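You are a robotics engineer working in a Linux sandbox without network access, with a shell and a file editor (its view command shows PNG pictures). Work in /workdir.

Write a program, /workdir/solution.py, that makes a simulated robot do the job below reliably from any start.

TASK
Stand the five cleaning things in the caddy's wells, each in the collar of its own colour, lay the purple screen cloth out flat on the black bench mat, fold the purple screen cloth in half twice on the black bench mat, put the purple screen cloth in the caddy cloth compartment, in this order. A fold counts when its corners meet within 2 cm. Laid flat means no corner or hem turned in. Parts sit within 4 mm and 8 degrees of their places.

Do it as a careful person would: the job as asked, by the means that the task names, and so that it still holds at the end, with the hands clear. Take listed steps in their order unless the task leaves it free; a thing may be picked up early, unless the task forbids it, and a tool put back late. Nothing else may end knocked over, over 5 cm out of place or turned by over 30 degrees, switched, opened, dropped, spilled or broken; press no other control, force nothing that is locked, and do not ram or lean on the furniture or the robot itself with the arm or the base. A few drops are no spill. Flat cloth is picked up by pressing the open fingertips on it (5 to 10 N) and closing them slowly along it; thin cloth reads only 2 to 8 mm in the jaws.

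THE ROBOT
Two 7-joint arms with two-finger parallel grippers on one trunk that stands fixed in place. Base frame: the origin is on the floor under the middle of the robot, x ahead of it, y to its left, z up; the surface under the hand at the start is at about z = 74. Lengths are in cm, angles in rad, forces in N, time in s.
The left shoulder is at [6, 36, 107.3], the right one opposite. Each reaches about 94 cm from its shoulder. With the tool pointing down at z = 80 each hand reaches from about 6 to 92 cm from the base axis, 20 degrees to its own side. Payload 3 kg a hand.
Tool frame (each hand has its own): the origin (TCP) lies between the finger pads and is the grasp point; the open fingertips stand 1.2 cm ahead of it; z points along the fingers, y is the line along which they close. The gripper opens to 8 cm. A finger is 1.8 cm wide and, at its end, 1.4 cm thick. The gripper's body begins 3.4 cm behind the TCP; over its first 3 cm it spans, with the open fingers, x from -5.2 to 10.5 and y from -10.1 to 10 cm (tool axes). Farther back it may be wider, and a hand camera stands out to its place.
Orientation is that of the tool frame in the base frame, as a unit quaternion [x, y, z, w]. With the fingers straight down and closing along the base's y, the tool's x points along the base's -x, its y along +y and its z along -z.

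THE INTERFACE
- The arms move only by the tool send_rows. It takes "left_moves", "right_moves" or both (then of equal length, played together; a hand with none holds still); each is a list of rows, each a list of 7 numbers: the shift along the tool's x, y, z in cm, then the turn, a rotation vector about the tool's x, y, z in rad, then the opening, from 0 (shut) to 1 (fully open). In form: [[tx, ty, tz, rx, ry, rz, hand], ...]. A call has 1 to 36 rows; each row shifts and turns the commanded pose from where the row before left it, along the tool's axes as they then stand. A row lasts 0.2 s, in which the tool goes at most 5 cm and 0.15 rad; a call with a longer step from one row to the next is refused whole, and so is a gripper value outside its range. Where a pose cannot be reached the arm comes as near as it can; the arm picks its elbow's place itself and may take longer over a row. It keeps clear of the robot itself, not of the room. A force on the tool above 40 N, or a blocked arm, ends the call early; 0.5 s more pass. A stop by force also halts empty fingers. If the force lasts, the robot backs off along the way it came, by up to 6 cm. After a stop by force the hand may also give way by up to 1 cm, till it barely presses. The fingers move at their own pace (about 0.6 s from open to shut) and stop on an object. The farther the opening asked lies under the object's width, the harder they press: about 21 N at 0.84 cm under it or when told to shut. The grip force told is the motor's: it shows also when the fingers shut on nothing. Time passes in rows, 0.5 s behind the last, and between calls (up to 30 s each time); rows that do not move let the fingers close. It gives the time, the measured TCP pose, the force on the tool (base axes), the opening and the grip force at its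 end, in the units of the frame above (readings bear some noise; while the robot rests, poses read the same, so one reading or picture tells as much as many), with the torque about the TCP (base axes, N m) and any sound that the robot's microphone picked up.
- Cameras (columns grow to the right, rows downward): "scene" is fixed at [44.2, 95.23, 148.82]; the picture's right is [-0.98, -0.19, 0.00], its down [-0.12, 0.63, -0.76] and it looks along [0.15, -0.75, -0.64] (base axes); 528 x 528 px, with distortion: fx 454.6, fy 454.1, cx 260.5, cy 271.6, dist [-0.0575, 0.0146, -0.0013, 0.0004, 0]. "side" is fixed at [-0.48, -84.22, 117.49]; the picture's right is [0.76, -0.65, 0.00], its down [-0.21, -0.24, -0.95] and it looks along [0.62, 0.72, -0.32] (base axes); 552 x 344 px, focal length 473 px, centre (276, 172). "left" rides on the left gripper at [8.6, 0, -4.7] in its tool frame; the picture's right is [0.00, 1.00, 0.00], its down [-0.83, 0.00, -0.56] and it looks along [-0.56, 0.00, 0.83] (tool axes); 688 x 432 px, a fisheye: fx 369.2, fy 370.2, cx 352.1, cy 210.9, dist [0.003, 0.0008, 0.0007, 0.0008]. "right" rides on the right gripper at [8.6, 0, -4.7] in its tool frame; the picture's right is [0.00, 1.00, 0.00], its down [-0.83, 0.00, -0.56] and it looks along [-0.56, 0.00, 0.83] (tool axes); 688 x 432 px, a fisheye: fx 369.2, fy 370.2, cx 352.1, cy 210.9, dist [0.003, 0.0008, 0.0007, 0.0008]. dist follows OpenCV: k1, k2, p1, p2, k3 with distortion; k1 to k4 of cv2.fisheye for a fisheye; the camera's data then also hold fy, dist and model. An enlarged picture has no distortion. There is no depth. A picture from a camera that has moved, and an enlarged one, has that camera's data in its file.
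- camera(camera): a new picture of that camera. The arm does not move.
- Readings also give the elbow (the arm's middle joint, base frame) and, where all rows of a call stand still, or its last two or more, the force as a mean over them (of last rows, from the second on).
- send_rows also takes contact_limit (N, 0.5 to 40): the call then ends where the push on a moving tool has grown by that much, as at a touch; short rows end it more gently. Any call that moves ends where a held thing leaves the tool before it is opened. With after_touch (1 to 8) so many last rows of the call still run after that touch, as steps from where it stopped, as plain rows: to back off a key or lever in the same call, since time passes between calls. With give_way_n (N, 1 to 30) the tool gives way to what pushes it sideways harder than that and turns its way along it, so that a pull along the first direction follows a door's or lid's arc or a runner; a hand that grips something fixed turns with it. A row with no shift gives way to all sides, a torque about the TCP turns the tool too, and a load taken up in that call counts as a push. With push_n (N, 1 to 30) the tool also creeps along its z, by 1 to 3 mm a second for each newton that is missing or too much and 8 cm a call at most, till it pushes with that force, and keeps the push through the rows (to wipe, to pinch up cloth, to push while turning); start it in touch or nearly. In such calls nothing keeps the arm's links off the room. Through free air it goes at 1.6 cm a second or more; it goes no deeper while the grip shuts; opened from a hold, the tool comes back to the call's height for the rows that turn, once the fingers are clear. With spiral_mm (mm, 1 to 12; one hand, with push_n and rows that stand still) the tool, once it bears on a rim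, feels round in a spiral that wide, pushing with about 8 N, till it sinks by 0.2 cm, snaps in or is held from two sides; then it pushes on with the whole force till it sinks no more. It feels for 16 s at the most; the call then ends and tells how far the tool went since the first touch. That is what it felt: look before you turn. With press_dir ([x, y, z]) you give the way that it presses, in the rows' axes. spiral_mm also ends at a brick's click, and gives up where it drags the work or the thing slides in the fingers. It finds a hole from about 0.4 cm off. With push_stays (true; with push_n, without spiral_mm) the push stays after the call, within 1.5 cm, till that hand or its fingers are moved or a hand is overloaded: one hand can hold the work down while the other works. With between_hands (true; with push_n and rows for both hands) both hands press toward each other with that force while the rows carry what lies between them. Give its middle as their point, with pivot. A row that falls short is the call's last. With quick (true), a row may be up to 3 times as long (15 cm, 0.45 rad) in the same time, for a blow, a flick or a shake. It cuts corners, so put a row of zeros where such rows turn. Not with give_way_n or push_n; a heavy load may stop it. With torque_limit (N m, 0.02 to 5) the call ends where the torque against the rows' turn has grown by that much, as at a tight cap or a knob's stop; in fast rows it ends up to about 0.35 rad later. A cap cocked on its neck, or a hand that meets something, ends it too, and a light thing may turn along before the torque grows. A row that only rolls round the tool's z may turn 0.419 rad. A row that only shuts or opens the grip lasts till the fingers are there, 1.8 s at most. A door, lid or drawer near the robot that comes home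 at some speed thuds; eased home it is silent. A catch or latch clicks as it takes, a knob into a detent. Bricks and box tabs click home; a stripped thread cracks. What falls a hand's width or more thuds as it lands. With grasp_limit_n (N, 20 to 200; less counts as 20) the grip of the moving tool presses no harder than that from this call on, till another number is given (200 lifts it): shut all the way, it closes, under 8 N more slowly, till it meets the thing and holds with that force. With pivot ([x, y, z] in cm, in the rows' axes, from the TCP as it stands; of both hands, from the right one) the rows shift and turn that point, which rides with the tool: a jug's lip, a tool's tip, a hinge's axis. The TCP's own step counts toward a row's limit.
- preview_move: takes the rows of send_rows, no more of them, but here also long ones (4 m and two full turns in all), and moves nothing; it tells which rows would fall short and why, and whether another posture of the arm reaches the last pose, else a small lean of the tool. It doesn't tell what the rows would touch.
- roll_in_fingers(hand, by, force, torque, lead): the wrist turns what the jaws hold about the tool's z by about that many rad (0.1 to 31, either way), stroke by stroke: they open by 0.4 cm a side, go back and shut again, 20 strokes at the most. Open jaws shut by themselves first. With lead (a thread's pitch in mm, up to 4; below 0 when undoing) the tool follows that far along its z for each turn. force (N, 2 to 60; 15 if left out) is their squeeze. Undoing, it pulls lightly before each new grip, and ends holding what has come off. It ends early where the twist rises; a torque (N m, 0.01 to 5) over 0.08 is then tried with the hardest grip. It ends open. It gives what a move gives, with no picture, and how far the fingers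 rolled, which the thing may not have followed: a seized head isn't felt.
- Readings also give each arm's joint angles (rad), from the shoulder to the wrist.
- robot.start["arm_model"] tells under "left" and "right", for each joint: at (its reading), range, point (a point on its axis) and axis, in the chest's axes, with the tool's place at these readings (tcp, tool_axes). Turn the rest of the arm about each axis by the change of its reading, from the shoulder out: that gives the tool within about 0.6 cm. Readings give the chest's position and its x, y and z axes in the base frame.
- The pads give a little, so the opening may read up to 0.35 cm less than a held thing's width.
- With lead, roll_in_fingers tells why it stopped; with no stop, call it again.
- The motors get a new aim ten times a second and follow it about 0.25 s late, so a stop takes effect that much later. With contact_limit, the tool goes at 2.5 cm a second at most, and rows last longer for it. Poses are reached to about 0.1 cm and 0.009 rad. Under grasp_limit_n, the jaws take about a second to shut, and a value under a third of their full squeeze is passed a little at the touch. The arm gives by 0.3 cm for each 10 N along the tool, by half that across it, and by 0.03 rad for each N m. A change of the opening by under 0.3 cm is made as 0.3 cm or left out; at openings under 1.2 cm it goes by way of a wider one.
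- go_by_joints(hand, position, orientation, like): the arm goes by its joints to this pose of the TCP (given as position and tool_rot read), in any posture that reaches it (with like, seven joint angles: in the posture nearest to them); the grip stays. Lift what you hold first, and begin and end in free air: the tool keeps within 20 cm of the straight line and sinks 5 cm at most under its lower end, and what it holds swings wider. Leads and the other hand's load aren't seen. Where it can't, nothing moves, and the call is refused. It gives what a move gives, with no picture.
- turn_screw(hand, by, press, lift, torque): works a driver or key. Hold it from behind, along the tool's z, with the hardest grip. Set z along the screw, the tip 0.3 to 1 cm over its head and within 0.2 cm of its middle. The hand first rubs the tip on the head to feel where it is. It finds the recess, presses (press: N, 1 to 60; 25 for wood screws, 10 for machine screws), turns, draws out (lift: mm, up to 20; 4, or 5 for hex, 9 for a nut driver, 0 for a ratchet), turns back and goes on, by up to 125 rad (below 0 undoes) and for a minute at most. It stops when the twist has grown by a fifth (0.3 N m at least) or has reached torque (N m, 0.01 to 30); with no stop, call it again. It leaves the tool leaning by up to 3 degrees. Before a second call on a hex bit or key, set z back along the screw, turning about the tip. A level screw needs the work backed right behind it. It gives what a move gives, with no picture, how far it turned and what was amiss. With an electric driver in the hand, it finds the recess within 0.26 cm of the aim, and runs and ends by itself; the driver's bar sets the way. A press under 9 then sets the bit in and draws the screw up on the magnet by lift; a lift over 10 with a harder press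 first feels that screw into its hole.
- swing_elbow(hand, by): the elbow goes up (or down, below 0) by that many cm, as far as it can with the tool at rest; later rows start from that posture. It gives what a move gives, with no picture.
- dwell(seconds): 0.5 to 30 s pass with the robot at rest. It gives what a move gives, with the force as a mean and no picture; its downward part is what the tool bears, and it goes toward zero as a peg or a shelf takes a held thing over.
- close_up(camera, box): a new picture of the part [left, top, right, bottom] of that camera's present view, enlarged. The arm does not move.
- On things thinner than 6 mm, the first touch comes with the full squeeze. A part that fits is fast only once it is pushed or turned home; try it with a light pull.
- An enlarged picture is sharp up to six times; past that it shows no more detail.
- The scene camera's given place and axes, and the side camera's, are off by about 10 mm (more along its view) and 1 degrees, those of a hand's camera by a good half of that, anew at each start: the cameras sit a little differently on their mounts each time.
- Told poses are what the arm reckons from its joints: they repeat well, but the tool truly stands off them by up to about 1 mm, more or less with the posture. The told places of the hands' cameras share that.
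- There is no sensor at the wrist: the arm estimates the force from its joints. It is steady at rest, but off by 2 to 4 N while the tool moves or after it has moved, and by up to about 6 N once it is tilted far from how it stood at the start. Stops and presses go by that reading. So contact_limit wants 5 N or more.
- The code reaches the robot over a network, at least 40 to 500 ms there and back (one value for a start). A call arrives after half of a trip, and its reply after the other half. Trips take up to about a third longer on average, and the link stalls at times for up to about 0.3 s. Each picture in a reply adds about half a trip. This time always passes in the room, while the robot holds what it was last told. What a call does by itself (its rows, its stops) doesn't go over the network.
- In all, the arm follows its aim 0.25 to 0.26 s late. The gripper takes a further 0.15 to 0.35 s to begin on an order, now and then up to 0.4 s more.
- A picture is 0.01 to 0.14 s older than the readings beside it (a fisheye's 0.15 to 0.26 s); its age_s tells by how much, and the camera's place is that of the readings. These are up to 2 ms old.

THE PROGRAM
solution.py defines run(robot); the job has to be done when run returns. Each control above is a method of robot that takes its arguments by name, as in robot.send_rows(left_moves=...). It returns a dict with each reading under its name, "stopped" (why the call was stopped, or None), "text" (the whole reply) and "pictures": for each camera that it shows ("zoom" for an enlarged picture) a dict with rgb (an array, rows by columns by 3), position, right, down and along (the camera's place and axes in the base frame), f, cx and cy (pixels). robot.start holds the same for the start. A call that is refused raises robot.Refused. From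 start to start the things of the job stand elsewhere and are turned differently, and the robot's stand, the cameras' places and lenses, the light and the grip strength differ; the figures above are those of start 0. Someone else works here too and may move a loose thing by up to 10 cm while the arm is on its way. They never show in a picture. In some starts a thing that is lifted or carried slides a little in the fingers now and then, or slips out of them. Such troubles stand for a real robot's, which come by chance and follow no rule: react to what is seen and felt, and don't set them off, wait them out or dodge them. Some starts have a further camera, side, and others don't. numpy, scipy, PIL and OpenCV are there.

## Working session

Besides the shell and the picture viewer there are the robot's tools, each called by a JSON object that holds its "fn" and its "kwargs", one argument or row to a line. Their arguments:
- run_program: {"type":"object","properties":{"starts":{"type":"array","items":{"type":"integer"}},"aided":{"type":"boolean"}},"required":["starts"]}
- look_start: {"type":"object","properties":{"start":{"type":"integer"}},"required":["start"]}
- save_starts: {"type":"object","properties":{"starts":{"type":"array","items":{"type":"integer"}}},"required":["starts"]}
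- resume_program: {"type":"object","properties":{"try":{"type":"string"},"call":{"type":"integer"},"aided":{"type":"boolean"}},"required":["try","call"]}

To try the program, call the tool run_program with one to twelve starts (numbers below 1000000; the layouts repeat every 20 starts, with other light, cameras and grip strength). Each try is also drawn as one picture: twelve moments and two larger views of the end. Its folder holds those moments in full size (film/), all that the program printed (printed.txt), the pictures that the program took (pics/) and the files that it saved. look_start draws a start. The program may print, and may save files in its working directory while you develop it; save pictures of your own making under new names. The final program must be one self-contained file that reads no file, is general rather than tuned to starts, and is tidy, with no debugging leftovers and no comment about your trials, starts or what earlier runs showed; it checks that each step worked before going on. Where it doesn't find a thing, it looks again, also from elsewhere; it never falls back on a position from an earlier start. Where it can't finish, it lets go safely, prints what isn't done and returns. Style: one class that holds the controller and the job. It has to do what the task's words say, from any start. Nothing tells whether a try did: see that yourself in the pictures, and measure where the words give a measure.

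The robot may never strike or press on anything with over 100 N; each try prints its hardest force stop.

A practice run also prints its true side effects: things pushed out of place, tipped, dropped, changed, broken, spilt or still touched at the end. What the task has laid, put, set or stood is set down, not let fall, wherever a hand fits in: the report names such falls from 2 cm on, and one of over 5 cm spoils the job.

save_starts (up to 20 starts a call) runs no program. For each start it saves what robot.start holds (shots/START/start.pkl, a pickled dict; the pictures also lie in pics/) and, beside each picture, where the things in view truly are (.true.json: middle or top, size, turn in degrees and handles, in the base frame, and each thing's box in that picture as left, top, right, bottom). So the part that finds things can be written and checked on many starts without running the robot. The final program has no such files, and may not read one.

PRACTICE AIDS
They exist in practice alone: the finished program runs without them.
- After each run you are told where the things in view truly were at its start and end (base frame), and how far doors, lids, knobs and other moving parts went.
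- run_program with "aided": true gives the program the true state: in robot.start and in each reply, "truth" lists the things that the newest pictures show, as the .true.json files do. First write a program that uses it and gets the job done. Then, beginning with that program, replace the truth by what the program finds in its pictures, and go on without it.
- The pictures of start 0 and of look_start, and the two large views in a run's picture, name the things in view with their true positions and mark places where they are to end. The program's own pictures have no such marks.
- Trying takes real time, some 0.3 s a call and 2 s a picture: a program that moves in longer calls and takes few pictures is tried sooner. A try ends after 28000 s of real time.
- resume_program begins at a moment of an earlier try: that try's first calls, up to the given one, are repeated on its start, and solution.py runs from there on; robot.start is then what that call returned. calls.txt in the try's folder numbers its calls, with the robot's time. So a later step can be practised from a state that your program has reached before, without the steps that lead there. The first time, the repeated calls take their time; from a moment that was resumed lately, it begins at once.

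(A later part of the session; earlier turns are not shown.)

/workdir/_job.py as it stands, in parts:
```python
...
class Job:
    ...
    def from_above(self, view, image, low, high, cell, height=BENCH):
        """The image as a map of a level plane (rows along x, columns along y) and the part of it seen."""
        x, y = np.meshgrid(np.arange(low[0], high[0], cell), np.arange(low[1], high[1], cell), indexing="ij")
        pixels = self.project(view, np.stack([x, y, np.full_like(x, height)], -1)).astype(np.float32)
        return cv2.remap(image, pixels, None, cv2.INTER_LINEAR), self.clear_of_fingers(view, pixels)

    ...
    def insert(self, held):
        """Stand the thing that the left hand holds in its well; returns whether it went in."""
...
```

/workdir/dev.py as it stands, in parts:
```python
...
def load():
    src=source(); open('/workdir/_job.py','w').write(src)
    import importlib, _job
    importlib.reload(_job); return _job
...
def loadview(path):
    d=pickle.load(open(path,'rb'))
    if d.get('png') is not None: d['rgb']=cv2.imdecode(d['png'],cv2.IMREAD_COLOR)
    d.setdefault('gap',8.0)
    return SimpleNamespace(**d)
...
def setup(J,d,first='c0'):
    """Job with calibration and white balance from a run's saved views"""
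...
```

```bash
cd /workdir && cat src/80_fold.py src/90_run.py harness.py exp1.py dev.py
```

```text
    # ------------------------------------------------------------------ folding and stowing the cloth

    def pair(self, middle, line, apart, lean=0.0, splay=(0.0, 0.0)):
        """Poses of two hands that hold a fold whose line runs from the right hand to the left one. Both lean
        their fingers by lean to the left of that line, and by splay toward each other."""
        return {h: (middle + SIDE[h] * apart / 2 * self.at_height(self.heading(line), 0.0),
                    (line - 90 - SIDE[h] * 90, pitch, -SIDE[h] * lean)) for h, pitch in zip(HANDS, splay)}

    def tow_pair(self, pairs):
        self.tow(1.5, **{h: [pair[h] for pair in pairs] for h in HANDS})

    def withdraw(self):
        """Let go of a fold and draw the fingers out along it before they are lifted, so that they take nothing along."""
        line = self.unit(self.position("left") - self.position("right"))
        self.move(rest=3, **{h: [(None, None, 3.0 / 8)] for h in HANDS})
        self.move(step=1.0, **{h: [(self.position(h) + SIDE[h] * 3.5 * line + UP,)] for h in HANDS})
        self.lift_off(*HANDS)

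    def fold_once(self, box):
        """Lift the flat cloth by the line across its middle and draw it, doubled, over the bench's edge onto the mat."""
        line = self.bearing(box.leftward)
        poses = {h: (self.side(box, SIDE[h] * box.leftward) - SIDE[h] * 2.0 * box.leftward, (line - 90 - SIDE[h] * 90, 0, 0))
                 for h in HANDS}
        self.hover(poses, 4.5)
        self.check(self.pinch(poses, 4.5), "the cloth's sides could not be pinched")
        apart, middle = self.apart(), (self.position("left") + self.position("right")) / 2
        self.tow_pair([self.pair(self.at_height(middle, 93.0), line, apart)])
        self.draw_over_edge(apart)

    def draw_over_edge(self, apart, splay=(0.0, 0.0)):
        """Draw a hanging fold over the bench's edge onto the mat, so that its own weight keeps both halves smooth."""
        way = ((-3, 93.0, 10), (-3, 83.0, 12), (5, 77.5, 12), (9, 76.3, 22), (21.5, 76.0, 22))
        self.tow_pair([self.pair(self.spot(depth, 0, height), self.mat[2] + 90, apart, lean, splay) for depth, height, lean in way])
        self.withdraw()
        self.cloth_place = self.spot(15)[:2]

    def bare_lower_hem(self, box):
        """Ruck up the upper layer behind the open hem: a pinch holds only the layer that it stands on."""
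        poses = {"right": (self.side(box, -box.inward) + 4.1 * box.inward, (self.bearing(box.leftward), 0, 0))}
        self.use("right")
        self.hover(poses, 4.5)
        self.touch(poses, 4.5, 5)
        self.gather(poses, 4.5, 4.5 - self.RUCK, 5, box.inward)
        self.lift_off("right")

    RUCK = 2.0
    LEAN = 8

    def fold_again(self, box):
        """Lift the folded strip by the line across its middle and draw it, doubled again, onto the mat."""
        self.bare_lower_hem(box)
        line = self.bearing(box.inward)
        poses = {"left": (self.side(box, box.inward) - 1.3 * box.inward, (line - 180, 10, 0)),
                 "right": (self.side(box, -box.inward) + 0.9 * box.inward, (line, 18, 0))}
        self.hover(poses, 4.5)
        shape = self.cloth_shape([self.look("right")])
        self.check(shape, "the folded cloth was no longer there")
        poses["right"] = (self.side(box, -box.inward, shape) + 0.9 * box.inward, (line, 18, 0))
        self.check(self.pinch(poses, 4.5), "the folded cloth could not be pinched")
        apart, middle = self.apart(), (self.position("left") + self.position("right")) / 2
        self.tow_pair([self.pair(self.at_height(middle, 93.0), turned, apart, 0, (10, 15)) for turned in np.linspace(line + 10, 90, 9)])
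        self.draw_over_edge(apart, (10, 15))
        self.part()

    def in_compartment(self, across, height):
        return self.at_height(self.placed(self.caddy, COMPARTMENT, across), height)

    def grip_roll(self, lean):
        """Pinch the packet's last fold, leaning so that one finger runs on the mat and the other stands on the cloth."""
        shape = self.overlook("left", self.cloth_place, 30.0)
        self.check(shape and self.layers(self.rectangle(shape)) == 4, "the packet no longer lay as it was left")
        box = self.rectangle(shape)
        poses = {"left": (self.side(box, box.inward) + (lean / 15 - 0.7) * box.inward, (self.bearing(box.inward) - 90, 0, -lean))}
        self.hover(poses, 4.0)
        return self.pinch(poses, 4.0, 7, -box.inward)

    def stow(self):
        """Grip the packet by its last fold and trail it round, over the caddy's wall, into the compartment."""
        self.locate_caddy()
        self.check(any(self.grip_roll(lean) for lean in (self.LEAN, 13, 5, 10)), "the packet could not be gripped")
        start, yaw = self.position("left"), self.caddy[2]
        bend = [(self.at_height(start + [ahead, aside, 0], height), (yaw + turned - 90, 0, -12))
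                for ahead, aside, height, turned in ((1.5, 0, 79.0, 0), (4, 2, 80.0, 22), (5, 6, 80.5, 48), (4.5, 11, 81.0, 72))]
        run = [(self.in_compartment(across, height), (yaw, 0, -12)) for across, height in ((-14, 81.3), (-8, 82.0), (2, 79.0), (7.3, 77.0))]
        self.tow(1.2, left=bend + run)
        self.go("left", self.in_compartment(6.5, 77.0), None, 0.2, rest=3)
        self.lift_off("left")
        self.cloth_place = self.in_compartment(0, BENCH)[:2]

    def is_stowed(self, box):
        local = self.placed([0, 0, -self.caddy[2]], *(box.shape.points - self.in_compartment(0, BENCH)[:2]).T)
        return np.abs(local).max() < 10.2 and box.size.min() > 15.0 and box.size.max() < 19.0 and box.filled > 0.85

    def on_the_mat(self, box):
        local = self.placed([0, 0, -self.mat[2]], *(box.shape.points - self.mat[:2]).T)
        return np.all(np.abs(local) < MAT / 2 + 0.3)

    def spread(self, shape, again):
        """Lay the cloth out; where it already lies nearly open, again allows to take it by a hem that shows."""
        ends = self.hem_ends(shape) if again and shape.area > 650 else None
        if ends:
            self.take_hem(ends)
        else:
            self.hold_across(shape)
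            self.hold_along()
        self.lay()
        self.draw_back()

    def do_cloth(self):
        """Look at the cloth and do the step that follows from how it lies, until it is stowed."""
        reached, laid, smoothed = 0, 0, 0
        for _ in range(30):
            try:
                box = self.rectangle(self.find_cloth(46.0 if reached == 0 else 34.0))
                layers = self.layers(box) if self.on_the_mat(box) else 0
                if reached == 4 and self.is_stowed(box):
                    return
                if self.layers(box, 2.0) == 1 and box.gaps.max() > (0.75, 1.1, np.inf)[smoothed]:
                    smoothed += 1
                    self.smooth(box)
                elif layers == 1:
                    reached = 1
                    self.fold_once(box)
                elif layers == 2 and reached >= 1:
                    reached = 2
                    self.fold_again(box)
                elif layers == 4 and reached >= 2:
                    reached = 4
                    self.stow()
                else:
                    reached, laid, smoothed = 0, laid + 1, 0
                    self.spread(box.shape, laid % 3 != 0)
            except Unfinished as trouble:
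                print(f"once more: {trouble}")
                self.let_down()
        raise Unfinished("the cloth could not be folded and stowed")

    # ------------------------------------------------------------------ the job

    def work(self):
        self.survey()
        self.stock_caddy()
        self.cloth_place = self.heap[:, :2].mean(0) if len(self.heap) else None
        self.do_cloth()
        self.locate_caddy()
        for hand in HANDS:
            self.park(hand)


def run(robot):
    Job(robot).work()

# ---- dev harness
import pickle, time, sys
class Dev(Job):
    def __init__(s, robot):
        s.logf = open('log.txt', 'w'); s.k = 0; s.calls = 0
        robot.start.setdefault('arm_model', pickle.load(open('/workdir/shots/0/start.pkl', 'rb'))['arm_model'])
        super().__init__(robot)
    def restore(s, path):
        d = pickle.load(open('/workdir/runs/' + path + '.pkl', 'rb'))
        s.mount, s.mat, s.balance, s.caddy = d['mount'], d['mat'], d['balance'], d['caddy']
        for h in HANDS:
            if s.width(h) < 0.6: s.opening[h] = 0.0
    def log(s, *a):
        a = [np.round(x, 2).tolist() if isinstance(x, np.ndarray) and x.dtype != object else round(float(x), 2) if isinstance(x, (float, np.floating)) else x for x in a]
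        print(f"[{s.calls} t{s.state['time']:.0f}]", *a, file=s.logf, flush=True)
    def call(s, name, **kw):
        s.calls += 1
        if s.state['time'] > getattr(s, 'cap', 1250): raise KeyError('time cap')
        r = super().call(name, **kw)
        if r.get('stopped') and 'as much as was asked' not in r['stopped']: s.log('STOP', r['stopped'][:130])
        odd = [l[:160] for l in r['text'].split('\n') if 'short' in l]
        if odd and name != 'preview_move': s.log('NOTE', odd)
        return r
    def look(s, camera, name=None):
        return s.keep(super().look(camera), camera, name)
    def zoom(s, camera, box, name):
        return s.keep(s.view(camera, s.call('close_up', camera=camera, box=box)['pictures']['zoom']), camera, name)
    def snap(s, name, centre=None, half=26, camera='scene'):
        if not hasattr(s, 'fixed'): s.fixed = {}
        if camera not in s.fixed: s.fixed[camera] = Job.look(s, camera)
        v = s.fixed[camera]; c = s.spot(21, 0, 78.0) if centre is None else np.array(centre, float)
        u = s.project(v, c); r = half * v.focal[0] / np.linalg.norm(c - v.origin)
        H, W = v.rgb.shape[:2]
        s.zoom(camera, [int(max(0, u[0] - r)), int(max(0, u[1] - r * .63)), int(min(W, u[0] + r)), int(min(H, u[1] + r * .63))], name)
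    def keep(s, v, camera, name):
        d = dict(vars(v)); d['state'] = {k: x for k, x in s.state.items() if k not in ('pictures', 'text', 'arm_model')}
        d['mount'] = {h: m.copy() for h, m in s.mount.items()}; d['mat'] = s.mat; d['balance'] = s.balance; d['caddy'] = s.caddy
        rgb = d.pop('rgb'); d['png'] = cv2.imencode('.png', rgb)[1]
        d['call'] = s.calls
        pickle.dump(d, open((name or f'v{s.calls:03d}_{camera}') + '.pkl', 'wb'))
        return v
    def truth(s, key):
        for t in s.state.get('truth', []):
            if key in t['name']: return t
    def cl(s, tag=''):
        t = s.truth('purple')
        if t: s.log('   cloth', tag, t['own_corners'], t.get('lies_open'), t.get('top_z')); return np.array(t['own_corners'])
    def st(s, tag=''):
        s.log(tag, *[x for h in HANDS for x in (h[0], s.position(h), s.width(h), s.force(h))])
    def pose_truth(s, name):
        t = s.truth(name)
        return t and (t['centre'], t['tilt'])
    def pick(s, hand, name, stance):
        f = s.seen[name].foot
        r = super().pick(hand, name, stance)
        s.log('PICK', hand, name[:3], stance, f[:2], '->', r and 'ok', 'w', s.width(hand), '' if r else s.pose_truth(name))
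        return r
    def check_grip(s, hand, held, view):
        f0 = held.foot.copy(); r = super().check_grip(hand, held, view)
        ax = s.orientation(hand); foot = s.position(hand) + ax @ held.foot; axis = ax @ held.axis
        t = s.truth(held.name); c = foot + axis * THINGS[held.name].shape[-1][0] / 2
        if not r or np.linalg.norm(held.foot - f0) > 0.4 or (t and np.linalg.norm(c - t['centre']) > 0.25):
            s.log('  grip', r, 'moved', held.foot - f0, 'axis', axis, 'centre', c, 'w', s.width(hand), s.pose_truth(held.name))
        return r
    def fit_caddy(s, view, *a):
        c = s.caddy; r = super().fit_caddy(view, *a)
        if not r or (not a and np.linalg.norm(s.well(THINGS['green polish jar']) - s.well(THINGS['green polish jar'], c)) > 0.2): s.log('  caddy', r, s.caddy)
        return r
    def lower(s, hand, held, level, step):
        r = super().lower(hand, held, level, step)
        if r > level + 0.75: s.log('  lower', level, 'reached', r, s.force(hand))
        return r
    def carry(s, hand, held, route, stance):
        r = super().carry(hand, held, route, stance)
        if not r: s.log('  CARRY LOST', held.name, s.position(hand), s.width(hand))
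        return r
    def insert(s, held):
        r = super().insert(held); s.log('INSERT', held.name[:3], r); return r
    def seated(s, view, thing):
        r = super().seated(view, thing)
        if not r: s.log('NOT SEATED', thing.hue)
        return r
    def search(s, name, near):
        if name not in s.seen: s.log('SEARCH', name[:3])
        return super().search(name, near)
    def shape_log(s, tag, sh):
        s.log(tag, 'area', round(sh.area), [(np.round(c.tip, 1).tolist(), round(c.angle), round(float(c.flaw), 1)) for c in sh.corners if c.flaw < 3.5]); s.cl()
def tb():
    import traceback
    return ' | '.join(l.strip() for l in traceback.format_exc().split('\n')[-8:] if '~' not in l and '^' not in l)[-420:]
def traced(name, after=None):
    def f(s, *a, **k):
        r = getattr(Job, name)(s, *a, **k)
        if after: after(s, r, *a)
        return r
    setattr(Dev, name, f)

def corner_error(s, tip):
    t = s.truth('purple')
    return t and round(float(np.linalg.norm(np.array(t['own_corners'])[:, :2] - tip, axis=1).min()), 1)
def brief(s):
    t = s.truth('purple')
    if not t: return ''
    c = np.array(t['own_corners']); d = np.linalg.norm(c[:, None] - c, axis=2)
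    return f"open {t.get('lies_open')} top {t.get('top_z')} d {np.round(np.sort(d[np.triu_indices(4, 1)]), 1).tolist()} z {c[:, 2].max()}"
def _has(s, *hands):
    r = Job.has_cloth(s, *hands)
    import inspect
    if inspect.stack()[1].function == 'pinch' and (not r or inspect.stack()[2].function != 'take'):
        s.log('pinch ok' if r else 'pinch FAILED', *[x for h in hands for x in (h[0], s.width(h), s.state[h + '_gripper_force'])])
    return r
Dev.has_cloth = _has
traced('trailing', lambda s, r, sh, d: s.log('  trailing', np.round(r.tip, 1).tolist(), round(r.angle), round(float(r.flaw), 1), 'dist', round(float(np.linalg.norm(r.tip - s.position('right')[:2])), 1), 'err', corner_error(s, r.tip)))
traced('stretch', lambda s, r, *a: s.log('  stretch', r, s.width('left'), s.width('right')))
def lowest(s):
    t = s.truth('purple')
    return t and np.round(np.sort(s.position('right')[2] - np.array(t['own_corners'])[:, 2])).astype(int).tolist()
def layered(s, tag, origin=None):
    # corners [outer-bottom, inner-bottom, inner-top, outer-top] as (along line, ahead, z), relative to the inner-bottom one
    t = s.truth('purple')
    if t and getattr(s, 'order', None) is not None:
        c = np.array(t['own_corners'])[s.order]
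        s.log('  LAY4', tag, ' '.join('(%.1f %.1f %.1f)' % tuple(p) for p in c[[0, 2, 3]] - c[1]), 'max %.1f' % cdist(c, c).max())
def _fold_again(s, box):
    t = s.truth('purple'); s.order = None
    if t:
        c = np.array(t['own_corners']); k = np.argsort(c[:, 1]); r, l = k[:2], k[2:]
        s.order = [*r[np.argsort(-c[r, 2])], *l[np.argsort(c[l, 2])]]; layered(s, 'strip')
    Job.fold_again(s, box); s.log('FOLD_AGAIN done')
def _withdraw(s):
    if s.apart() < 20: layered(s, 'held'); s.log('   widths', s.width('left'), s.width('right'), s.state['left_gripper_force'], s.state['right_gripper_force'])
    Job.withdraw(s)
Dev.withdraw = _withdraw
def _box(s, r, sh):
    if sh is getattr(s, 'lastshape', None): return
    s.lastshape = sh
    s.log('BOX', s.layers(r), 'at', np.round(r.middle, 1), 'size', np.round(r.size, 1), 'fill', r.filled, 'gaps', np.round(r.gaps.ravel(), 1), '|', brief(s))
    if r.size.max() < 19: layered(s, 'box')
traced('rectangle', _box)
for _n in ('toss', 'hold_across', 'hold_along', 'smooth', 'take_hem', 'lay', 'draw_back', 'fold_once', 'fold_again', 'stow', 'stock_caddy'):
    traced(_n, lambda s, r, *a, _n=_n: s.log(_n.upper(), 'done'))
Dev.fold_again = _fold_again
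def _check(s, condition, trouble):
    if not condition: s.log('TROUBLE', trouble)
    Job.check(condition, trouble)
Dev.check = _check
def print(*a, **k):
    import builtins
    if 'file' in k: builtins.print(*a, **k)
def runno():
    import os
    return int(os.path.basename(os.getcwd())[:3])
def startno():
    import os
    return int(os.getcwd().split('start')[-1].split('_')[0])

def _side(s, box, way, shape=None):
    r = Job.side(s, box, way, shape)
    if shape: s.log('  hem moved', float((r - Job.side(s, box, way)) @ box.inward)); layered(s, 'rucked')
    return r
Dev.side = _side
def run(robot):
    j = Dev(robot); n = startno(); j.cap = 1000
    j.RUCK = (1.4, 1.8, 2.2)[n % 3]; j.LEAN = (7, 11)[n // 3 % 2]; j.log('RUCK', j.RUCK, 'LEAN', j.LEAN)
    try:
        j.work(); j.log('DONE')
    except Exception as e:
        j.log(tb())
    j.log('END')
import sys, glob, pickle, json, time, numpy as np
def source(): return ''.join(open(f).read() for f in sorted(glob.glob('/workdir/src/*.py')))
def load():
    src=source(); open('/workdir/_job.py','w').write(src)
    import importlib, _job
    importlib.reload(_job); return _job
class Fake:
    def __init__(s,i): s.start=pickle.load(open(f'/workdir/shots/{i}/start.pkl','rb'))
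def truth0(i):
    d={}
    for f in glob.glob(f'/workdir/shots/{i}/pics/*.true.json'):
        for o in json.load(open(f))['things']: d[o['name']]=o
    return d
def build(exp):
    open('/workdir/solution.py','w').write(source().split('\ndef run(robot)')[0]+open('/workdir/harness.py').read()+'\n'+open(exp).read())
from types import SimpleNamespace
import cv2, os
from PIL import Image
def loadview(path):
    d=pickle.load(open(path,'rb'))
    if d.get('png') is not None: d['rgb']=cv2.imdecode(d['png'],cv2.IMREAD_COLOR)
    d.setdefault('gap',8.0)
    return SimpleNamespace(**d)
def runs(n=None):
    al=sorted(glob.glob('/workdir/runs/*'))
    n=n or int(os.path.basename(al[-1])[:3])
    return sorted([d for d in al if int(os.path.basename(d)[:3])==n],key=lambda d:int(d.split('start')[-1].split('_')[0]))
def showv(paths,cols=3,scale=0.7,out='/workdir/v/a.png'):
    from tools import sheet
    paths=[p for p in paths if os.path.exists(p)]
    sheet([loadview(p).rgb for p in paths],cols,out,scale,[p.split('start')[-1].replace('.pkl','') for p in paths])

def setup(J,d,first='c0'):
    """Job with calibration and white balance from a run's saved views"""
    i=int(d.split('start')[-1].split('_')[0]); j=J.Job(Fake(i%20)); fs=sorted(glob.glob(d+'/*.pkl'),key=os.path.getmtime)
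    w=loadview(fs[-1]); j.mount=w.mount; j.mat=w.mat
    if hasattr(w,'balance'): j.balance=w.balance; j.caddy=w.caddy; return j
    for h in J.HANDS:
        view=[v for v in map(loadview,fs[:2]) if v.camera==h][0]
        grid = j.at_height(j.on_mat(*np.meshgrid(np.linspace(-20, 20, 30), np.linspace(-26, 26, 30))), 74)
        pixels = j.project(view, grid); c,r = pixels[j.clear_of_fingers(view, pixels)].astype(int).T
        n = np.median(view.rgb[r,c], axis=0); j.balance[h]=n.mean()/n
    return j
def overlay(j,v,thing,foot,axis,half=50,k=4):
    u=j.project(v,j.outline(v,thing,foot,axis)); c=u.mean(0); half=max(half,0.65*np.ptp(u,axis=0).max()); k=360/(2*half)
    M=np.array([[k,0,(half-c[0])*k],[0,k,(half-c[1])*k]])
    im=cv2.warpAffine(v.rgb,M,(360,360),flags=cv2.INTER_CUBIC)
    p,n,f=j.trace(v,j.tint(v,thing),thing,foot,axis,0.3)
    for a,b,ok in zip(u,p,f):
        cv2.circle(im,tuple(((M@np.r_[a,1])*16).astype(int)),20,(255,255,255),-1,cv2.LINE_AA,4)
        if ok: cv2.circle(im,tuple(((M@np.r_[b,1])*16).astype(int)),20,(255,0,255),-1,cv2.LINE_AA,4)
    return im
if __name__=='__main__': build(sys.argv[1])
```

```bash
cd /workdir && cat seq.py tv2.py lg.sh; for s in 21 32 34; do echo == $s; cat runs/051_start$s/log.txt | cut -c1-220; done; ls runs/051_start21 | head -30; grep -n "" runs/051_start21/calls.txt | sed -n 45,62p | cut -c1-200
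```

```text
import sys,re,dev
n=int(sys.argv[1])
for d in dev.runs(n):
    out=[]
    L=open(d+'/log.txt').read().split('\n')
    k=next((i for i,l in enumerate(L) if 'STOCK_CADDY' in l),-1)
    for l in L[k+1:]:
        m=re.match(r'\[(\d+) t(\d+)\]\s+(.*)',l)
        if not m: continue
        c,t,x=m.groups()
        if x.startswith('trailing'):
            g=re.search(r'\] (\d+) ([\d.]+) dist ([\d.]+) err (\S+)',x); out.append(f"{float(g[3]):.0f}/{g[4]}")
        elif x.startswith('BOX'):
            g=re.search(r'open (\S+)',x); dd=re.search(r' d \[(.*?)\]',x); 
            out.append(f"\n  {c}:B{x[4]}({g and g[1]})" + (f"d{dd[1].split(', ')[-1] if x[4]=='4' else dd[1].split(', ')[1]}" if dd and x[4] in '24' else ''))
        elif x.startswith('stretch'): out.append('s'+x.split()[1][:4])
        elif x.startswith('TROUBLE'): out.append('!'+'_'.join(x.split()[-3:]))
        elif x.startswith('pinch F'): out.append('pf')
        elif x.startswith('STOP'): out.append('STOP40' if '40 N' in x else 'LOST' if 'left the tool' in x else 'BLOCK')
        elif x.endswith('done'): out.append(x.split()[0].lower())
        elif x.startswith(('DONE','END')): out.append(x+t)
    print(d.split('_')[-1],' '.join(out[:int(sys.argv[2]) if len(sys.argv)>2 else 999]).replace('\n  ','| '))
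# top-down maps of views just before log lines that match a regex: tv2.py RUN regex [starts] [max] [px] [half]
from dev import *
from tools import sheet
import re
J=load(); n=int(sys.argv[1]); rx=sys.argv[2]; A=sys.argv[3:]+['-']*4
mx=int(A[1]) if A[1]!='-' else 20; k=float(A[2]) if A[2]!='-' else 5; half=float(A[3]) if A[3]!='-' else 25
ims=[];lab=[]
for d in runs(n):
    st=d.split('start')[-1]
    if A[0]!='-' and st not in A[0].split(','): continue
    fs={int(re.match(r'v(\d+)',os.path.basename(f)).group(1)):f for f in glob.glob(d+'/v[0-9]*.pkl')}
    LL=open(d+'/log.txt').read().split('\n')
    for pl,l in zip(['']+LL,LL):
        if not (re.search(rx.split('>>')[0],pl) and re.search(rx.split('>>')[1],l) if '>>' in rx else re.search(rx,l)) or len(ims)>=mx: continue
        c0=int(l[1:].split()[0]); f=fs[max(c for c in fs if c<=c0)]
        v=loadview(f); j=J.Job(Fake(0)); j.mount,j.mat,j.balance=v.mount,v.mat,v.balance
        sh=j.cloth_shape([v])
        if not sh: continue
        c=(sh.points.min(0)+sh.points.max(0))/2
        im,seen=j.from_above(v,v.rgb,c-half,c+half,1/k,74.1); im=np.ascontiguousarray(im[::-1,::-1])
        m,_=j.from_above(v,j.coloured(v,J.PURPLE),c-half,c+half,1/k,74.1)
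        m=np.percentile(im[...,2][m[::-1,::-1]>0],90); im=np.clip(im*(215/max(m,1)),0,255).astype(np.uint8)
        P=lambda p: tuple(int(round(a)) for a in ((c+half-np.array(p[:2]))*k-1)[::-1])
        for t in v.state.get('truth',[]):
            if 'purple' in t['name']:
                for p in t['own_corners']: cv2.circle(im,P(p),4,(0,255,0) if p[2]<75 else (255,255,0),1)
        mm=re.search(r'trailing \[([-\d.]+), ([-\d.]+)\]',l)
        if mm: cv2.drawMarker(im,P([float(mm.group(1)),float(mm.group(2))]),(255,0,0),0,8,1)
        cv2.drawMarker(im,P(v.state['right_position']),(0,255,255),1,8,1)
        ims.append(im); lab.append(f'{st} {c0}')
sheet(ims,max(1,min(len(ims),int(1500/(2*half*k)))),'v/a.png',1.0,lab)
#!/bin/bash
# condensed logs of a run
for d in runs/$1_*; do echo "== $d"; grep -vE "${2:-PICK.*ok|INSERT.*True|^$}" $d/log.txt | cut -c1-200 | tail -n ${3:-25}; done
== 21
[0 t0] RUCK 1.4 LEAN 11
[31 t39] PICK left gre (0, 8) [54.87, 53.14] -> ok w 3.71 
[42 t56] INSERT gre True
[50 t70] PICK right yel (60, 8) [50.23, -42.53] -> ok w 2.23 
[52 t79] STOP stopped in row 28 (right hand): the held thing left the tool; the commanded pose is now the measured one
[52 t79]   CARRY LOST yellow swab tube [54.29, 14.13, 85.19] 0.0
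[57 t89] PICK left yel (0, 8) [54.39, 14.17] -> None w 4.7 ([58.3, 12.0, 75.2], 90)
[57 t89] r = getattr(Job, name)(s, *a, **k) | File "solution.py", line 898, in stock_caddy | self.advance(missing[0]) | File "solution.py", line 864, in advance | raise Unfinished("lying") | RuntimeError: lying | 
[57 t89] END
== 32
[0 t0] RUCK 2.2 LEAN 7
[31 t44] PICK left gre (60, 8) [52.07, 41.94] -> ok w 3.68 
[40 t60] INSERT gre True
[49 t76] PICK right yel (75, 8) [53.74, -40.54] -> ok w 2.2 
[51 t85] STOP stopped in row 24 (right hand): the held thing left the tool; the commanded pose is now the measured one
[51 t85]   CARRY LOST yellow swab tube [54.49, 13.95, 89.92] 0.0
[57 t96] PICK left yel (0, 8) [54.49, 13.95] -> None w 4.68 ([48.5, 14.8, 75.1], 90)
[57 t96] r = getattr(Job, name)(s, *a, **k) | File "solution.py", line 898, in stock_caddy | self.advance(missing[0]) | File "solution.py", line 864, in advance | raise Unfinished("lying") | RuntimeError: lying | 
[57 t96] END
== 34
[0 t0] RUCK 1.8 LEAN 11
[30 t39] PICK left gre (60, 8) [47.29, 34.51] -> ok w 3.72 
[40 t56] INSERT gre True
[52 t72] PICK right yel (15, 8) [51.04, -47.04] -> ok w 2.19 
[68 t103] PICK left yel (0, 8) [49.27, 14.99] -> ok w 2.19 
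[79 t122] INSERT yel True
[85 t132] PICK left red (0, 8) [44.89, 45.51] -> ok w 1.98 
[94 t148] INSERT red True
[101 t162] PICK right ora (0, 44) [93.71, -44.08] -> ok w 0.78 
[118 t198] PICK left ora (0, 8) [49.31, 14.9] -> ok w 0.75 
[120 t203] STOP stopped in row 7 (left hand): the held thing left the tool; the commanded pose is now the measured one
[120 t203]   CARRY LOST orange dust blower [59.73, 26.29, 92.81] 0.0
[120 t203] INSERT ora False
[126 t212] PICK left ora (0, 8) [49.21, 14.79] -> None w 3.33 ([48.8, 24.5, 75.7], 86)
[126 t212] r = getattr(Job, name)(s, *a, **k) | File "solution.py", line 898, in stock_caddy | self.advance(missing[0]) | File "solution.py", line 864, in advance | raise Unfinished("lying") | RuntimeError: lying | 
[126 t212] END
calls.txt
film
film.png
log.txt
pics
printed.txt
solution.py
v002_left.pkl
v003_right.pkl
v005_left.pkl
v006_right.pkl
v008_left.pkl
v009_right.pkl
v011_left.pkl
v012_right.pkl
v014_left.pkl
v015_right.pkl
v018_left.pkl
v020_left.pkl
v023_right.pkl
v026_left.pkl
v029_left.pkl
v034_left.pkl
v042_left.pkl
v045_right.pkl
v048_right.pkl
v057_left.pkl
45:45 62.1 s camera
46:46 64.1 s send_rows
47:47 66.0 s send_rows
48:48 66.1 s camera
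49:49 67.2 s send_rows
50:50 69.6 s send_rows
51:51 72.9 s send_rows
52:52 78.8 s send_rows
53:53 80.6 s send_rows
54:54 81.8 s send_rows
55:55 86.2 s send_rows
56:56 88.7 s send_rows
57:57 88.8 s camera
```

```bash
cd /workdir && cat > /tmp/a.py <<'E'
import sys; sys.path.insert(0,'/workdir')
from dev import *
J=load()
ims=[]
for s,c in ((23,262),(25,266),(28,260),(31,269),(33,255),(36,298),(39,257)):
    d=f'/workdir/runs/051_start{s}'
    v=loadview(f'{d}/v{c:03d}_right.pkl'); j=setup(J,d)
    p=np.array(v.state['right_position'])
    m,seen=j.from_above(v,v.rgb,p[:2]-[4,6],p[:2]+[8,6],0.035,74.15)
    m=np.ascontiguousarray(m[::-1,::-1]); cv2.putText(m,str(s),(5,20),0,0.7,(255,255,0),2)
    ims.append(m[:340,:340])
ims.append(cv2.resize(v.rgb,(340,340)))
Image.fromarray(np.vstack([np.hstack(ims[:4]),np.hstack(ims[4:])])).save('/workdir/v/a.png')
E
python3 /tmp/a.py
```

```text
(no output)
```

View /workdir/v/a.png

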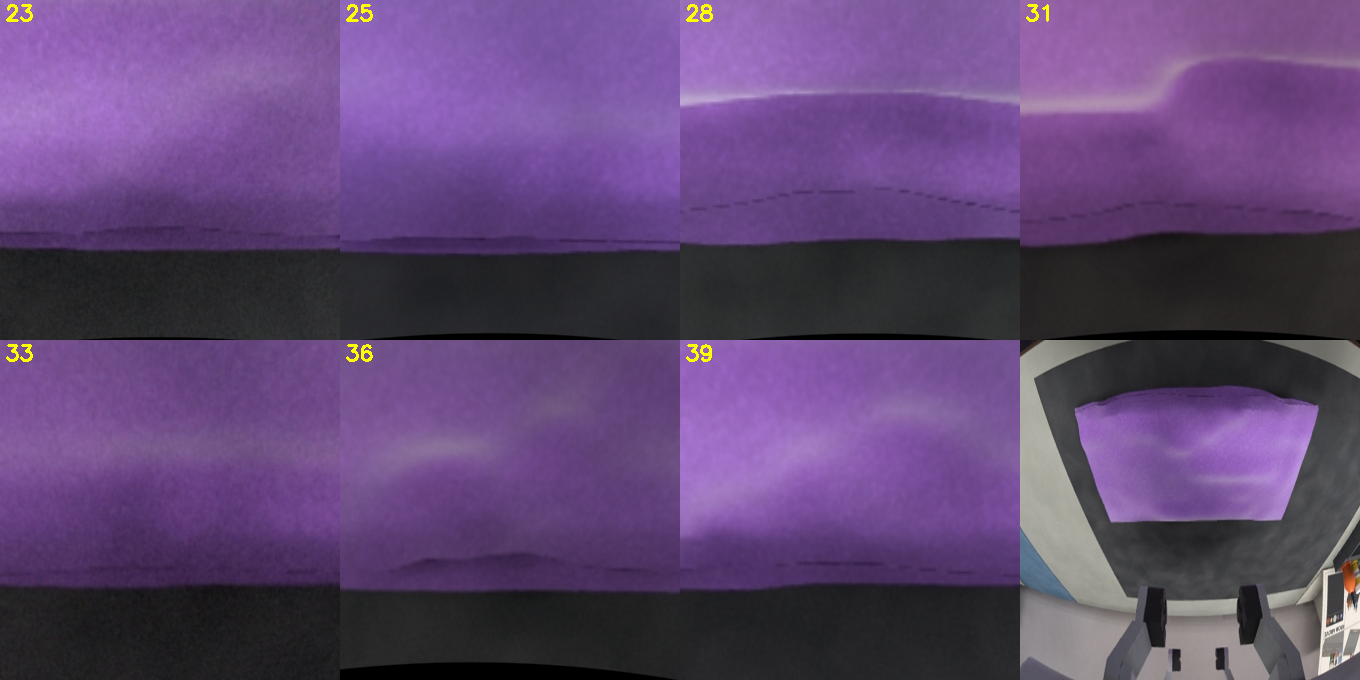

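```bash
cd /workdir && for s in 31 33 23 37 39; do echo == $s; sed -n '/STOCK_CADDY/,$p' runs/051_start$s/log.txt | cut -c1-190 | grep -vE "LAY4|widths|pinch ok|hem moved" | head -42; done
```

```text
== 31
[161 t266] STOCK_CADDY done
[165 t273] BOX 0 at [62.8, -38.9] size [17.2, 17.4] fill 0.77 gaps [0.1, 1.8, 1.7, 1.7] | open 0.24 top 79.8 d [7.2, 9.8, 9.8, 11.2, 15.1, 18.4] z 75.9
[173 t298] TOSS done
[175 t300]   trailing [62.1, -16.5] 97 1.3 dist 6.3 err 0.3
[182 t316] pinch FAILED r 0.0 20.0
[190 t329] STOP stopped in row 11 (right hand): the held thing left the tool; the commanded pose is now the measured one
[197 t347]   trailing [60.1, -7.1] 99 1.6 dist 36.8 err 0.3
[204 t362] HOLD_ACROSS done
[207 t375]   stretch 37.71 0.22 0.24
[214 t390]   trailing [54.3, 0.3] 95 1.1 dist 27.9 err 0.2
[221 t403] HOLD_ALONG done
[224 t413]   stretch 28.29 0.22 0.22
[229 t428] LAY done
[241 t455] DRAW_BACK done
[244 t462] BOX 1 at [60.2, -3.6] size [32.4, 31.7] fill 0.97 gaps [0.3, 0.5, 0.6, 0.2] | open 0.99 top 74.9 d [30.8, 30.8, 31.1, 31.4, 43.5, 44.3] z 74.8
[257 t501] FOLD_ONCE done
[260 t509] BOX 2 at [55.5, -2.4] size [16.2, 32.4] fill 0.97 gaps [0.2, 0.6, 0.2, 0.2] | open 0.51 top 75.5 d [0.9, 1.9, 30.6, 31.3, 31.5, 32.2] z 74.6
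[274 t542] pinch FAILED l 0.19 25.2 r 0.0 19.3
[276 t546] TROUBLE the folded cloth could not be pinched
[281 t556] BOX 0 at [56.1, -2.6] size [16.4, 31.2] fill 0.93 gaps [0.7, 1.8, 0.2, 0.4] | open 0.47 top 76.1 d [1.7, 3.8, 26.1, 27.6, 29.4, 30.9] z 74.3
[294 t589]   trailing [50.8, -19.8] 86 1.6 dist 25.2 err 9.2
[301 t602] HOLD_ACROSS done
[301 t602] TROUBLE the hands would have met
[308 t617] BOX 0 at [59.3, -31.7] size [17.2, 31.8] fill 0.78 gaps [1.9, 0.0, 1.8, 1.6] | open 0.42 top 77.6 d [0.8, 7.1, 21.7, 22.0, 23.3, 23.5] z 74.6
[321 t649]   trailing [55.6, -15.1] 90 3.5 dist 28.9 err 0.2
[328 t663] HOLD_ACROSS done
[331 t674]   stretch 27.25 0.24 0.22
[331 t674] HOLD_ALONG done
[333 t682]   stretch 27.08 0.19 0.19
[339 t698] LAY done
[342 t705] TROUBLE the cloth did not lie open
[554 t1002] File "solution.py", line 282, in look | return self.view(camera, self.call("camera", camera=camera)["pictures"][camera]) | File "solution.py", line 1428, in call | if s.state['ti
[554 t1002] END
== 33
[155 t266] STOCK_CADDY done
[159 t274] BOX 0 at [69.8, -51.6] size [15.1, 20.7] fill 0.77 gaps [0.2, 2.7, 1.0, 2.5] | open 0.26 top 78.6 d [5.9, 8.6, 9.0, 9.2, 10.8, 17.7] z 76.2
[167 t303] TOSS done
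[169 t306]   trailing [57.5, -18.3] 98 1.3 dist 9.6 err 0.3
[182 t338]   trailing [60.8, -8.5] 93 1.4 dist 38.6 err 0.7
[189 t352] HOLD_ACROSS done
[192 t366]   stretch 38.43 0.16 0.2
[200 t382]   trailing [54.0, -1.1] 87 0.8 dist 29.6 err 0.2
[207 t395] HOLD_ALONG done
[210 t405]   stretch 28.41 0.2 0.2
[215 t420] LAY done
[227 t446] DRAW_BACK done
[230 t452] BOX 1 at [60.7, -4.1] size [32.9, 32.0] fill 0.96 gaps [0.3, 0.7, 0.1, 0.3] | open 0.99 top 74.9 d [30.8, 30.9, 31.1, 31.4, 43.9, 44.0] z 74.9
[243 t488] FOLD_ONCE done
[246 t496] BOX 2 at [55.4, -5.1] size [16.7, 32.2] fill 0.95 gaps [0.4, 0.8, 0.2, 0.2] | open 0.5 top 74.7 d [0.1, 0.3, 31.2, 31.2, 31.3, 31.3] z 74.4
[269 t553] FOLD_AGAIN done
[272 t562] BOX 0 at [51.9, -1.4] size [23.1, 21.2] fill 0.69 gaps [1.2, 0.1, 0.6, 1.1] | open 0.33 top 77.1 d [1.1, 5.4, 14.4, 15.5, 18.5, 19.6] z 76.1
[279 t576] pinch FAILED r 0.0 18.5
[288 t594] pinch FAILED r 0.0 19.2
[303 t634]   trailing [61.8, -17.1] 86 1.4 dist 30.1 err 6.0
[310 t653] HOLD_ACROSS done
[312 t662]   stretch 31.7 0.26 0.26
[319 t677]   trailing [54.3, -22.1] 86 1.2 dist 17.8 err 0.4
[319 t677] TROUBLE no neighbouring corner lay free
[326 t691] BOX 0 at [66.0, -6.2] size [24.1, 32.7] fill 0.89 gaps [0.8, 0.5, 0.6, 0.7] | open 0.68 top 76.0 d [10.6, 17.3, 30.1, 30.6, 31.1, 36.0] z 75.3
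[338 t726]   trailing [64.6, -11.9] 81 2.0 dist 35.7 err 0.1
[345 t740] HOLD_ACROSS done
[348 t755]   stretch 38.2 0.24 0.2
[355 t770]   trailing [54.1, -9.6] 101 1.5 dist 23.4 err 0.2
[362 t783] HOLD_ALONG done
[365 t792]   stretch 25.24 0.2 0.2
[370 t807] LAY done
[381 t834] DRAW_BACK done
[384 t839] BOX 0 at [59.8, -2.8] size [32.5, 27.3] fill 0.92 gaps [0.4, 0.1, 0.5, 0.4] | open 0.8 top 75.6 d [18.0, 22.6, 30.8, 31.1, 35.1, 38.7] z 74.9
[398 t880] TAKE_HEM done
[399 t882] NOTE ['right hand out of reach, approached as far as the arm can: row 6 (row 6: the arm would meet the other arm; short by 1.8 cm and 0.07 rad)']
[399 t882] TROUBLE the cloth was lost on the way
[408 t900] BOX 0 at [58.8, -6.3] size [32.5, 13.9] fill 0.79 gaps [1.3, 0.8, 2.4, 0.4] | open 0.36 top 80.1 d [5.1, 6.7, 21.7, 24.9, 26.8, 29.8] z 74.5
[422 t935]   trailing [53.7, -14.6] 90 3.5 dist 32.7 err 2.2
[429 t952] HOLD_ACROSS done
[431 t964]   stretch 28.85 0.18 0.28
[431 t964] HOLD_ALONG done
== 23
[163 t320] STOCK_CADDY done
[166 t326] BOX 0 at [71.7, -32.8] size [14.3, 19.4] fill 0.75 gaps [1.2, 2.2, 2.6, 1.8] | open 0.21 top 79.8 d [3.4, 6.7, 7.4, 9.0, 12.6, 15.6] z 77.5
[174 t357] TOSS done
[176 t359]   trailing [59.0, -13.1] 98 1.3 dist 9.2 err 0.3
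[188 t392]   trailing [58.8, -2.2] 112 2.7 dist 37.1 err 1.8
[195 t406] HOLD_ACROSS done
[199 t420]   stretch 35.39 0.21 0.21
[207 t438]   trailing [58.8, 7.7] 89 1.0 dist 29.3 err 0.4
[214 t457] HOLD_ALONG done
[217 t468]   stretch 28.67 0.24 0.21
[222 t484] LAY done
[234 t514] DRAW_BACK done
[237 t520] BOX 1 at [66.0, 3.2] size [32.8, 32.0] fill 0.96 gaps [0.4, 0.7, 0.6, 0.1] | open 1.0 top 74.8 d [31.0, 31.0, 31.4, 31.4, 44.1, 44.2] z 74.6
[250 t559] FOLD_ONCE done
[253 t568] BOX 2 at [60.3, 3.0] size [16.5, 32.3] fill 0.95 gaps [0.4, 0.5, 0.3, 0.3] | open 0.51 top 75.1 d [0.5, 0.5, 30.9, 31.1, 31.3, 31.5] z 75.1
[275 t630] FOLD_AGAIN done
[280 t641] BOX 0 at [56.9, 6.9] size [23.5, 21.4] fill 0.67 gaps [2.5, 0.0, 0.8, 1.4] | open 0.34 top 77.2 d [0.1, 2.9, 15.8, 15.9, 16.1, 16.2] z 75.2
[293 t679]   trailing [60.4, -3.5] 94 0.8 dist 35.6 err 0.1
[300 t696] HOLD_ACROSS done
[304 t712]   stretch 38.55 0.17 0.21
[312 t730]   trailing [58.4, -3.0] 100 1.9 dist 23.1 err 0.4
[319 t745] HOLD_ALONG done
[322 t755]   stretch 25.31 0.24 0.21
[327 t770] LAY done
[339 t802] DRAW_BACK done
[342 t808] BOX 0 at [65.0, 6.0] size [33.4, 30.6] fill 0.9 gaps [0.5, 0.0, 0.3, 0.9] | open 0.92 top 74.8 d [29.8, 29.8, 30.1, 30.7, 40.7, 44.4] z 74.6
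[354 t841]   trailing [67.3, -6.2] 90 3.5 dist 32.9 err 0.3
[361 t857] HOLD_ACROSS done
[363 t866]   stretch 26.93 0.17 0.21
[363 t866] HOLD_ALONG done
[365 t876]   stretch 27.16 0.17 0.21
[369 t890] LAY done
[372 t898] TROUBLE the cloth did not lie open
[377 t903] BOX 0 at [51.6, 8.1] size [21.2, 27.2] fill 0.8 gaps [1.4, 0.1, 0.4, 0.6] | open 0.46 top 76.6 d [8.1, 21.5, 21.5, 23.2, 27.2, 33.3] z 74.5
[391 t938]   trailing [56.4, -9.9] 95 1.4 dist 29.9 err 3.9
[398 t953] HOLD_ACROSS done
[401 t964]   stretch 26.71 0.17 0.14
[401 t964] HOLD_ALONG done
[403 t973]   stretch 26.81 0.17 0.14
[408 t989] LAY done
[412 t999] TROUBLE the cloth did not lie open
[414 t1001] File "solution.py", line 212, in send | return self.call("send_rows", **{h + "_moves": r for h, r in rows.items()}, **options)["stopped"] | File "solution.py", line 1428, in call
== 37
[157 t280] STOCK_CADDY done
[160 t285] BOX 0 at [57.8, -43.9] size [17.1, 17.4] fill 0.77 gaps [0.1, 1.8, 1.7, 1.8] | open 0.24 top 79.8 d [7.2, 9.7, 9.9, 11.1, 15.0, 18.3] z 75.9
[168 t312] TOSS done
[170 t314]   trailing [45.3, -23.9] 75 3.0 dist 19.9 err 0.1
[182 t346]   trailing [54.4, -5.8] 80 1.1 dist 38.1 err 0.2
[190 t371] HOLD_ACROSS done
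[193 t385]   stretch 38.04 0.29 0.22
[201 t401]   trailing [48.9, -6.0] 101 1.2 dist 23.7 err 0.2
[208 t415] pinch FAILED l 0.0 29.1
[217 t438] HOLD_ALONG done
[219 t446]   stretch 24.54 0.22 0.22
[223 t460] LAY done
[226 t467] TROUBLE the cloth did not lie open
[229 t470] BOX 0 at [47.4, -0.3] size [25.9, 25.9] fill 0.83 gaps [0.2, 0.8, 0.2, 0.4] | open 0.59 top 75.9 d [13.6, 21.0, 23.8, 24.9, 25.1, 37.4] z 74.2
[236 t482] pinch FAILED r 0.0 28.3
[245 t498] pinch FAILED r 0.0 30.0
[254 t515] pinch FAILED r 0.0 29.3
[259 t523] BOX 0 at [47.5, -0.3] size [26.0, 25.8] fill 0.83 gaps [0.3, 0.7, 0.3, 0.2] | open 0.59 top 75.9 d [13.6, 21.0, 23.8, 24.9, 25.1, 37.4] z 74.2
[266 t537] pinch FAILED r 0.0 29.1
[275 t553] pinch FAILED r 0.0 29.4
[284 t569] pinch FAILED r 0.0 29.6
[289 t578] BOX 0 at [47.5, -0.2] size [25.8, 25.8] fill 0.83 gaps [0.2, 0.7, 0.4, 0.3] | open 0.59 top 75.9 d [13.6, 21.0, 23.8, 24.9, 25.1, 37.4] z 74.2
[296 t591] pinch FAILED r 0.0 29.9
[305 t607] pinch FAILED r 0.0 29.3
[314 t623] pinch FAILED r 0.0 29.2
[319 t631] BOX 0 at [47.5, -0.2] size [25.7, 25.9] fill 0.83 gaps [0.3, 0.6, 0.3, 0.2] | open 0.59 top 75.9 d [13.6, 21.0, 23.8, 24.9, 25.1, 37.4] z 74.2
[326 t644] pinch FAILED r 0.0 29.6
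[335 t660] pinch FAILED r 0.0 29.4
[344 t676] pinch FAILED r 0.0 29.3
[349 t684] BOX 0 at [47.4, -0.1] size [26.0, 25.8] fill 0.83 gaps [0.4, 0.7, 0.2, 0.3] | open 0.59 top 75.9 d [13.6, 21.0, 23.8, 24.9, 25.1, 37.4] z 74.2
[356 t698] pinch FAILED r 0.0 28.9
[365 t714] pinch FAILED r 0.0 29.5
[374 t730] pinch FAILED r 0.0 29.8
[379 t739] BOX 0 at [47.4, -0.2] size [25.9, 25.6] fill 0.83 gaps [0.3, 0.6, 0.2, 0.3] | open 0.59 top 75.9 d [13.6, 21.0, 23.8, 24.9, 25.1, 37.4] z 74.2
[386 t752] pinch FAILED r 0.0 30.1
[395 t768] pinch FAILED r 0.0 29.2
[404 t783] pinch FAILED r 0.0 30.1
[409 t792] BOX 0 at [47.4, -0.2] size [26.0, 25.7] fill 0.83 gaps [0.3, 0.8, 0.3, 0.3] | open 0.59 top 75.9 d [13.6, 21.0, 23.8, 24.9, 25.1, 37.4] z 74.2
[416 t805] pinch FAILED r 0.0 30.1
[425 t821] pinch FAILED r 0.0 29.9
[434 t837] pinch FAILED r 0.0 29.6
[439 t845] BOX 0 at [47.4, -0.1] size [26.0, 25.6] fill 0.83 gaps [0.3, 0.6, 0.3, 0.4] | open 0.59 top 75.9 d [13.6, 21.0, 23.8, 24.9, 25.1, 37.4] z 74.2
== 39
[159 t313] STOCK_CADDY done
[163 t321] BOX 0 at [72.3, -37.5] size [14.4, 20.0] fill 0.76 gaps [0.2, 1.7, 1.5, 2.4] | open 0.24 top 79.3 d [7.2, 8.8, 9.7, 11.6, 15.3, 20.8] z 77.4
[171 t349] TOSS done
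[173 t351]   trailing [59.2, -15.1] 101 1.4 dist 7.2 err 0.3
[185 t388]   trailing [64.9, -5.9] 94 1.5 dist 38.3 err 0.2
[192 t404] HOLD_ACROSS done
[195 t419]   stretch 39.29 0.19 0.21
[202 t436]   trailing [59.5, 1.1] 88 0.6 dist 29.0 err 0.1
[209 t451] HOLD_ALONG done
[212 t462]   stretch 28.49 0.21 0.21
[217 t478] LAY done
[229 t508] DRAW_BACK done
[232 t514] BOX 1 at [65.0, -1.1] size [32.6, 31.8] fill 0.97 gaps [0.3, 0.7, 0.4, 0.3] | open 0.99 top 75.2 d [30.6, 30.8, 31.0, 31.7, 43.4, 44.4] z 75.2
[245 t552] FOLD_ONCE done
[248 t561] BOX 2 at [60.3, -2.1] size [16.4, 32.2] fill 0.96 gaps [0.4, 0.5, 0.2, 0.3] | open 0.5 top 74.8 d [0.2, 0.5, 31.1, 31.2, 31.3, 31.4] z 74.5
[271 t624] FOLD_AGAIN done
[276 t636] BOX 0 at [57.6, 2.6] size [23.0, 22.7] fill 0.69 gaps [0.8, 0.0, 0.1, 0.4] | open 0.36 top 77.1 d [0.2, 8.3, 13.6, 13.7, 20.5, 20.6] z 74.6
[288 t672]   trailing [66.6, -5.8] 90 3.5 dist 38.5 err 0.6
[295 t687] HOLD_ACROSS done
[298 t700]   stretch 34.8 0.19 0.23
[305 t716]   trailing [60.1, -3.0] 103 1.5 dist 23.7 err 0.4
[312 t732] pinch FAILED l 0.0 30.4
[320 t747] STOP stopped in row 10 (left hand): the held thing left the tool; the commanded pose is now the measured one
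[322 t752] HOLD_ALONG done
[325 t761]   stretch 24.93 0.21 0.21
[330 t777] LAY done
[334 t787] TROUBLE the cloth did not lie open
[340 t797] BOX 0 at [50.8, 8.4] size [36.7, 17.5] fill 0.5 gaps [4.0, 1.8, 3.6, 0.4] | open 0.36 top 75.8 d [4.5, 22.7, 24.0, 24.8, 26.5, 39.5] z 74.2
[348 t817] pinch FAILED r 0.0 30.2
[357 t836] pinch FAILED r 0.0 28.7
[366 t854] pinch FAILED r 0.0 30.1
[373 t867] BOX 0 at [51.4, 9.4] size [34.1, 17.1] fill 0.53 gaps [4.0, 0.1, 3.5, 0.4] | open 0.36 top 75.8 d [4.5, 22.7, 24.0, 24.8, 26.5, 39.5] z 74.2
[380 t882] pinch FAILED r 0.0 29.6
[389 t900] pinch FAILED r 0.0 30.8
[398 t918] pinch FAILED r 0.0 29.9
[405 t931] BOX 0 at [51.3, 9.2] size [34.2, 17.2] fill 0.53 gaps [4.1, 0.3, 3.6, 0.2] | open 0.36 top 75.8 d [4.5, 22.7, 24.0, 24.8, 26.5, 39.5] z 74.2
[412 t947] pinch FAILED r 0.0 30.5
[421 t964] pinch FAILED r 0.0 30.1
[430 t982] pinch FAILED r 0.0 30.4
[437 t996] BOX 0 at [51.4, 9.3] size [34.3, 17.1] fill 0.52 gaps [4.0, 0.3, 3.4, 0.4] | open 0.36 top 75.8 d [4.5, 22.7, 24.0, 24.8, 26.5, 39.5] z 74.2
[439 t1000] File "solution.py", line 282, in look | return self.view(camera, self.call("camera", camera=camera)["pictures"][camera]) | File "solution.py", line 1428, in call | if s.state['ti
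[439 t1000] END
```

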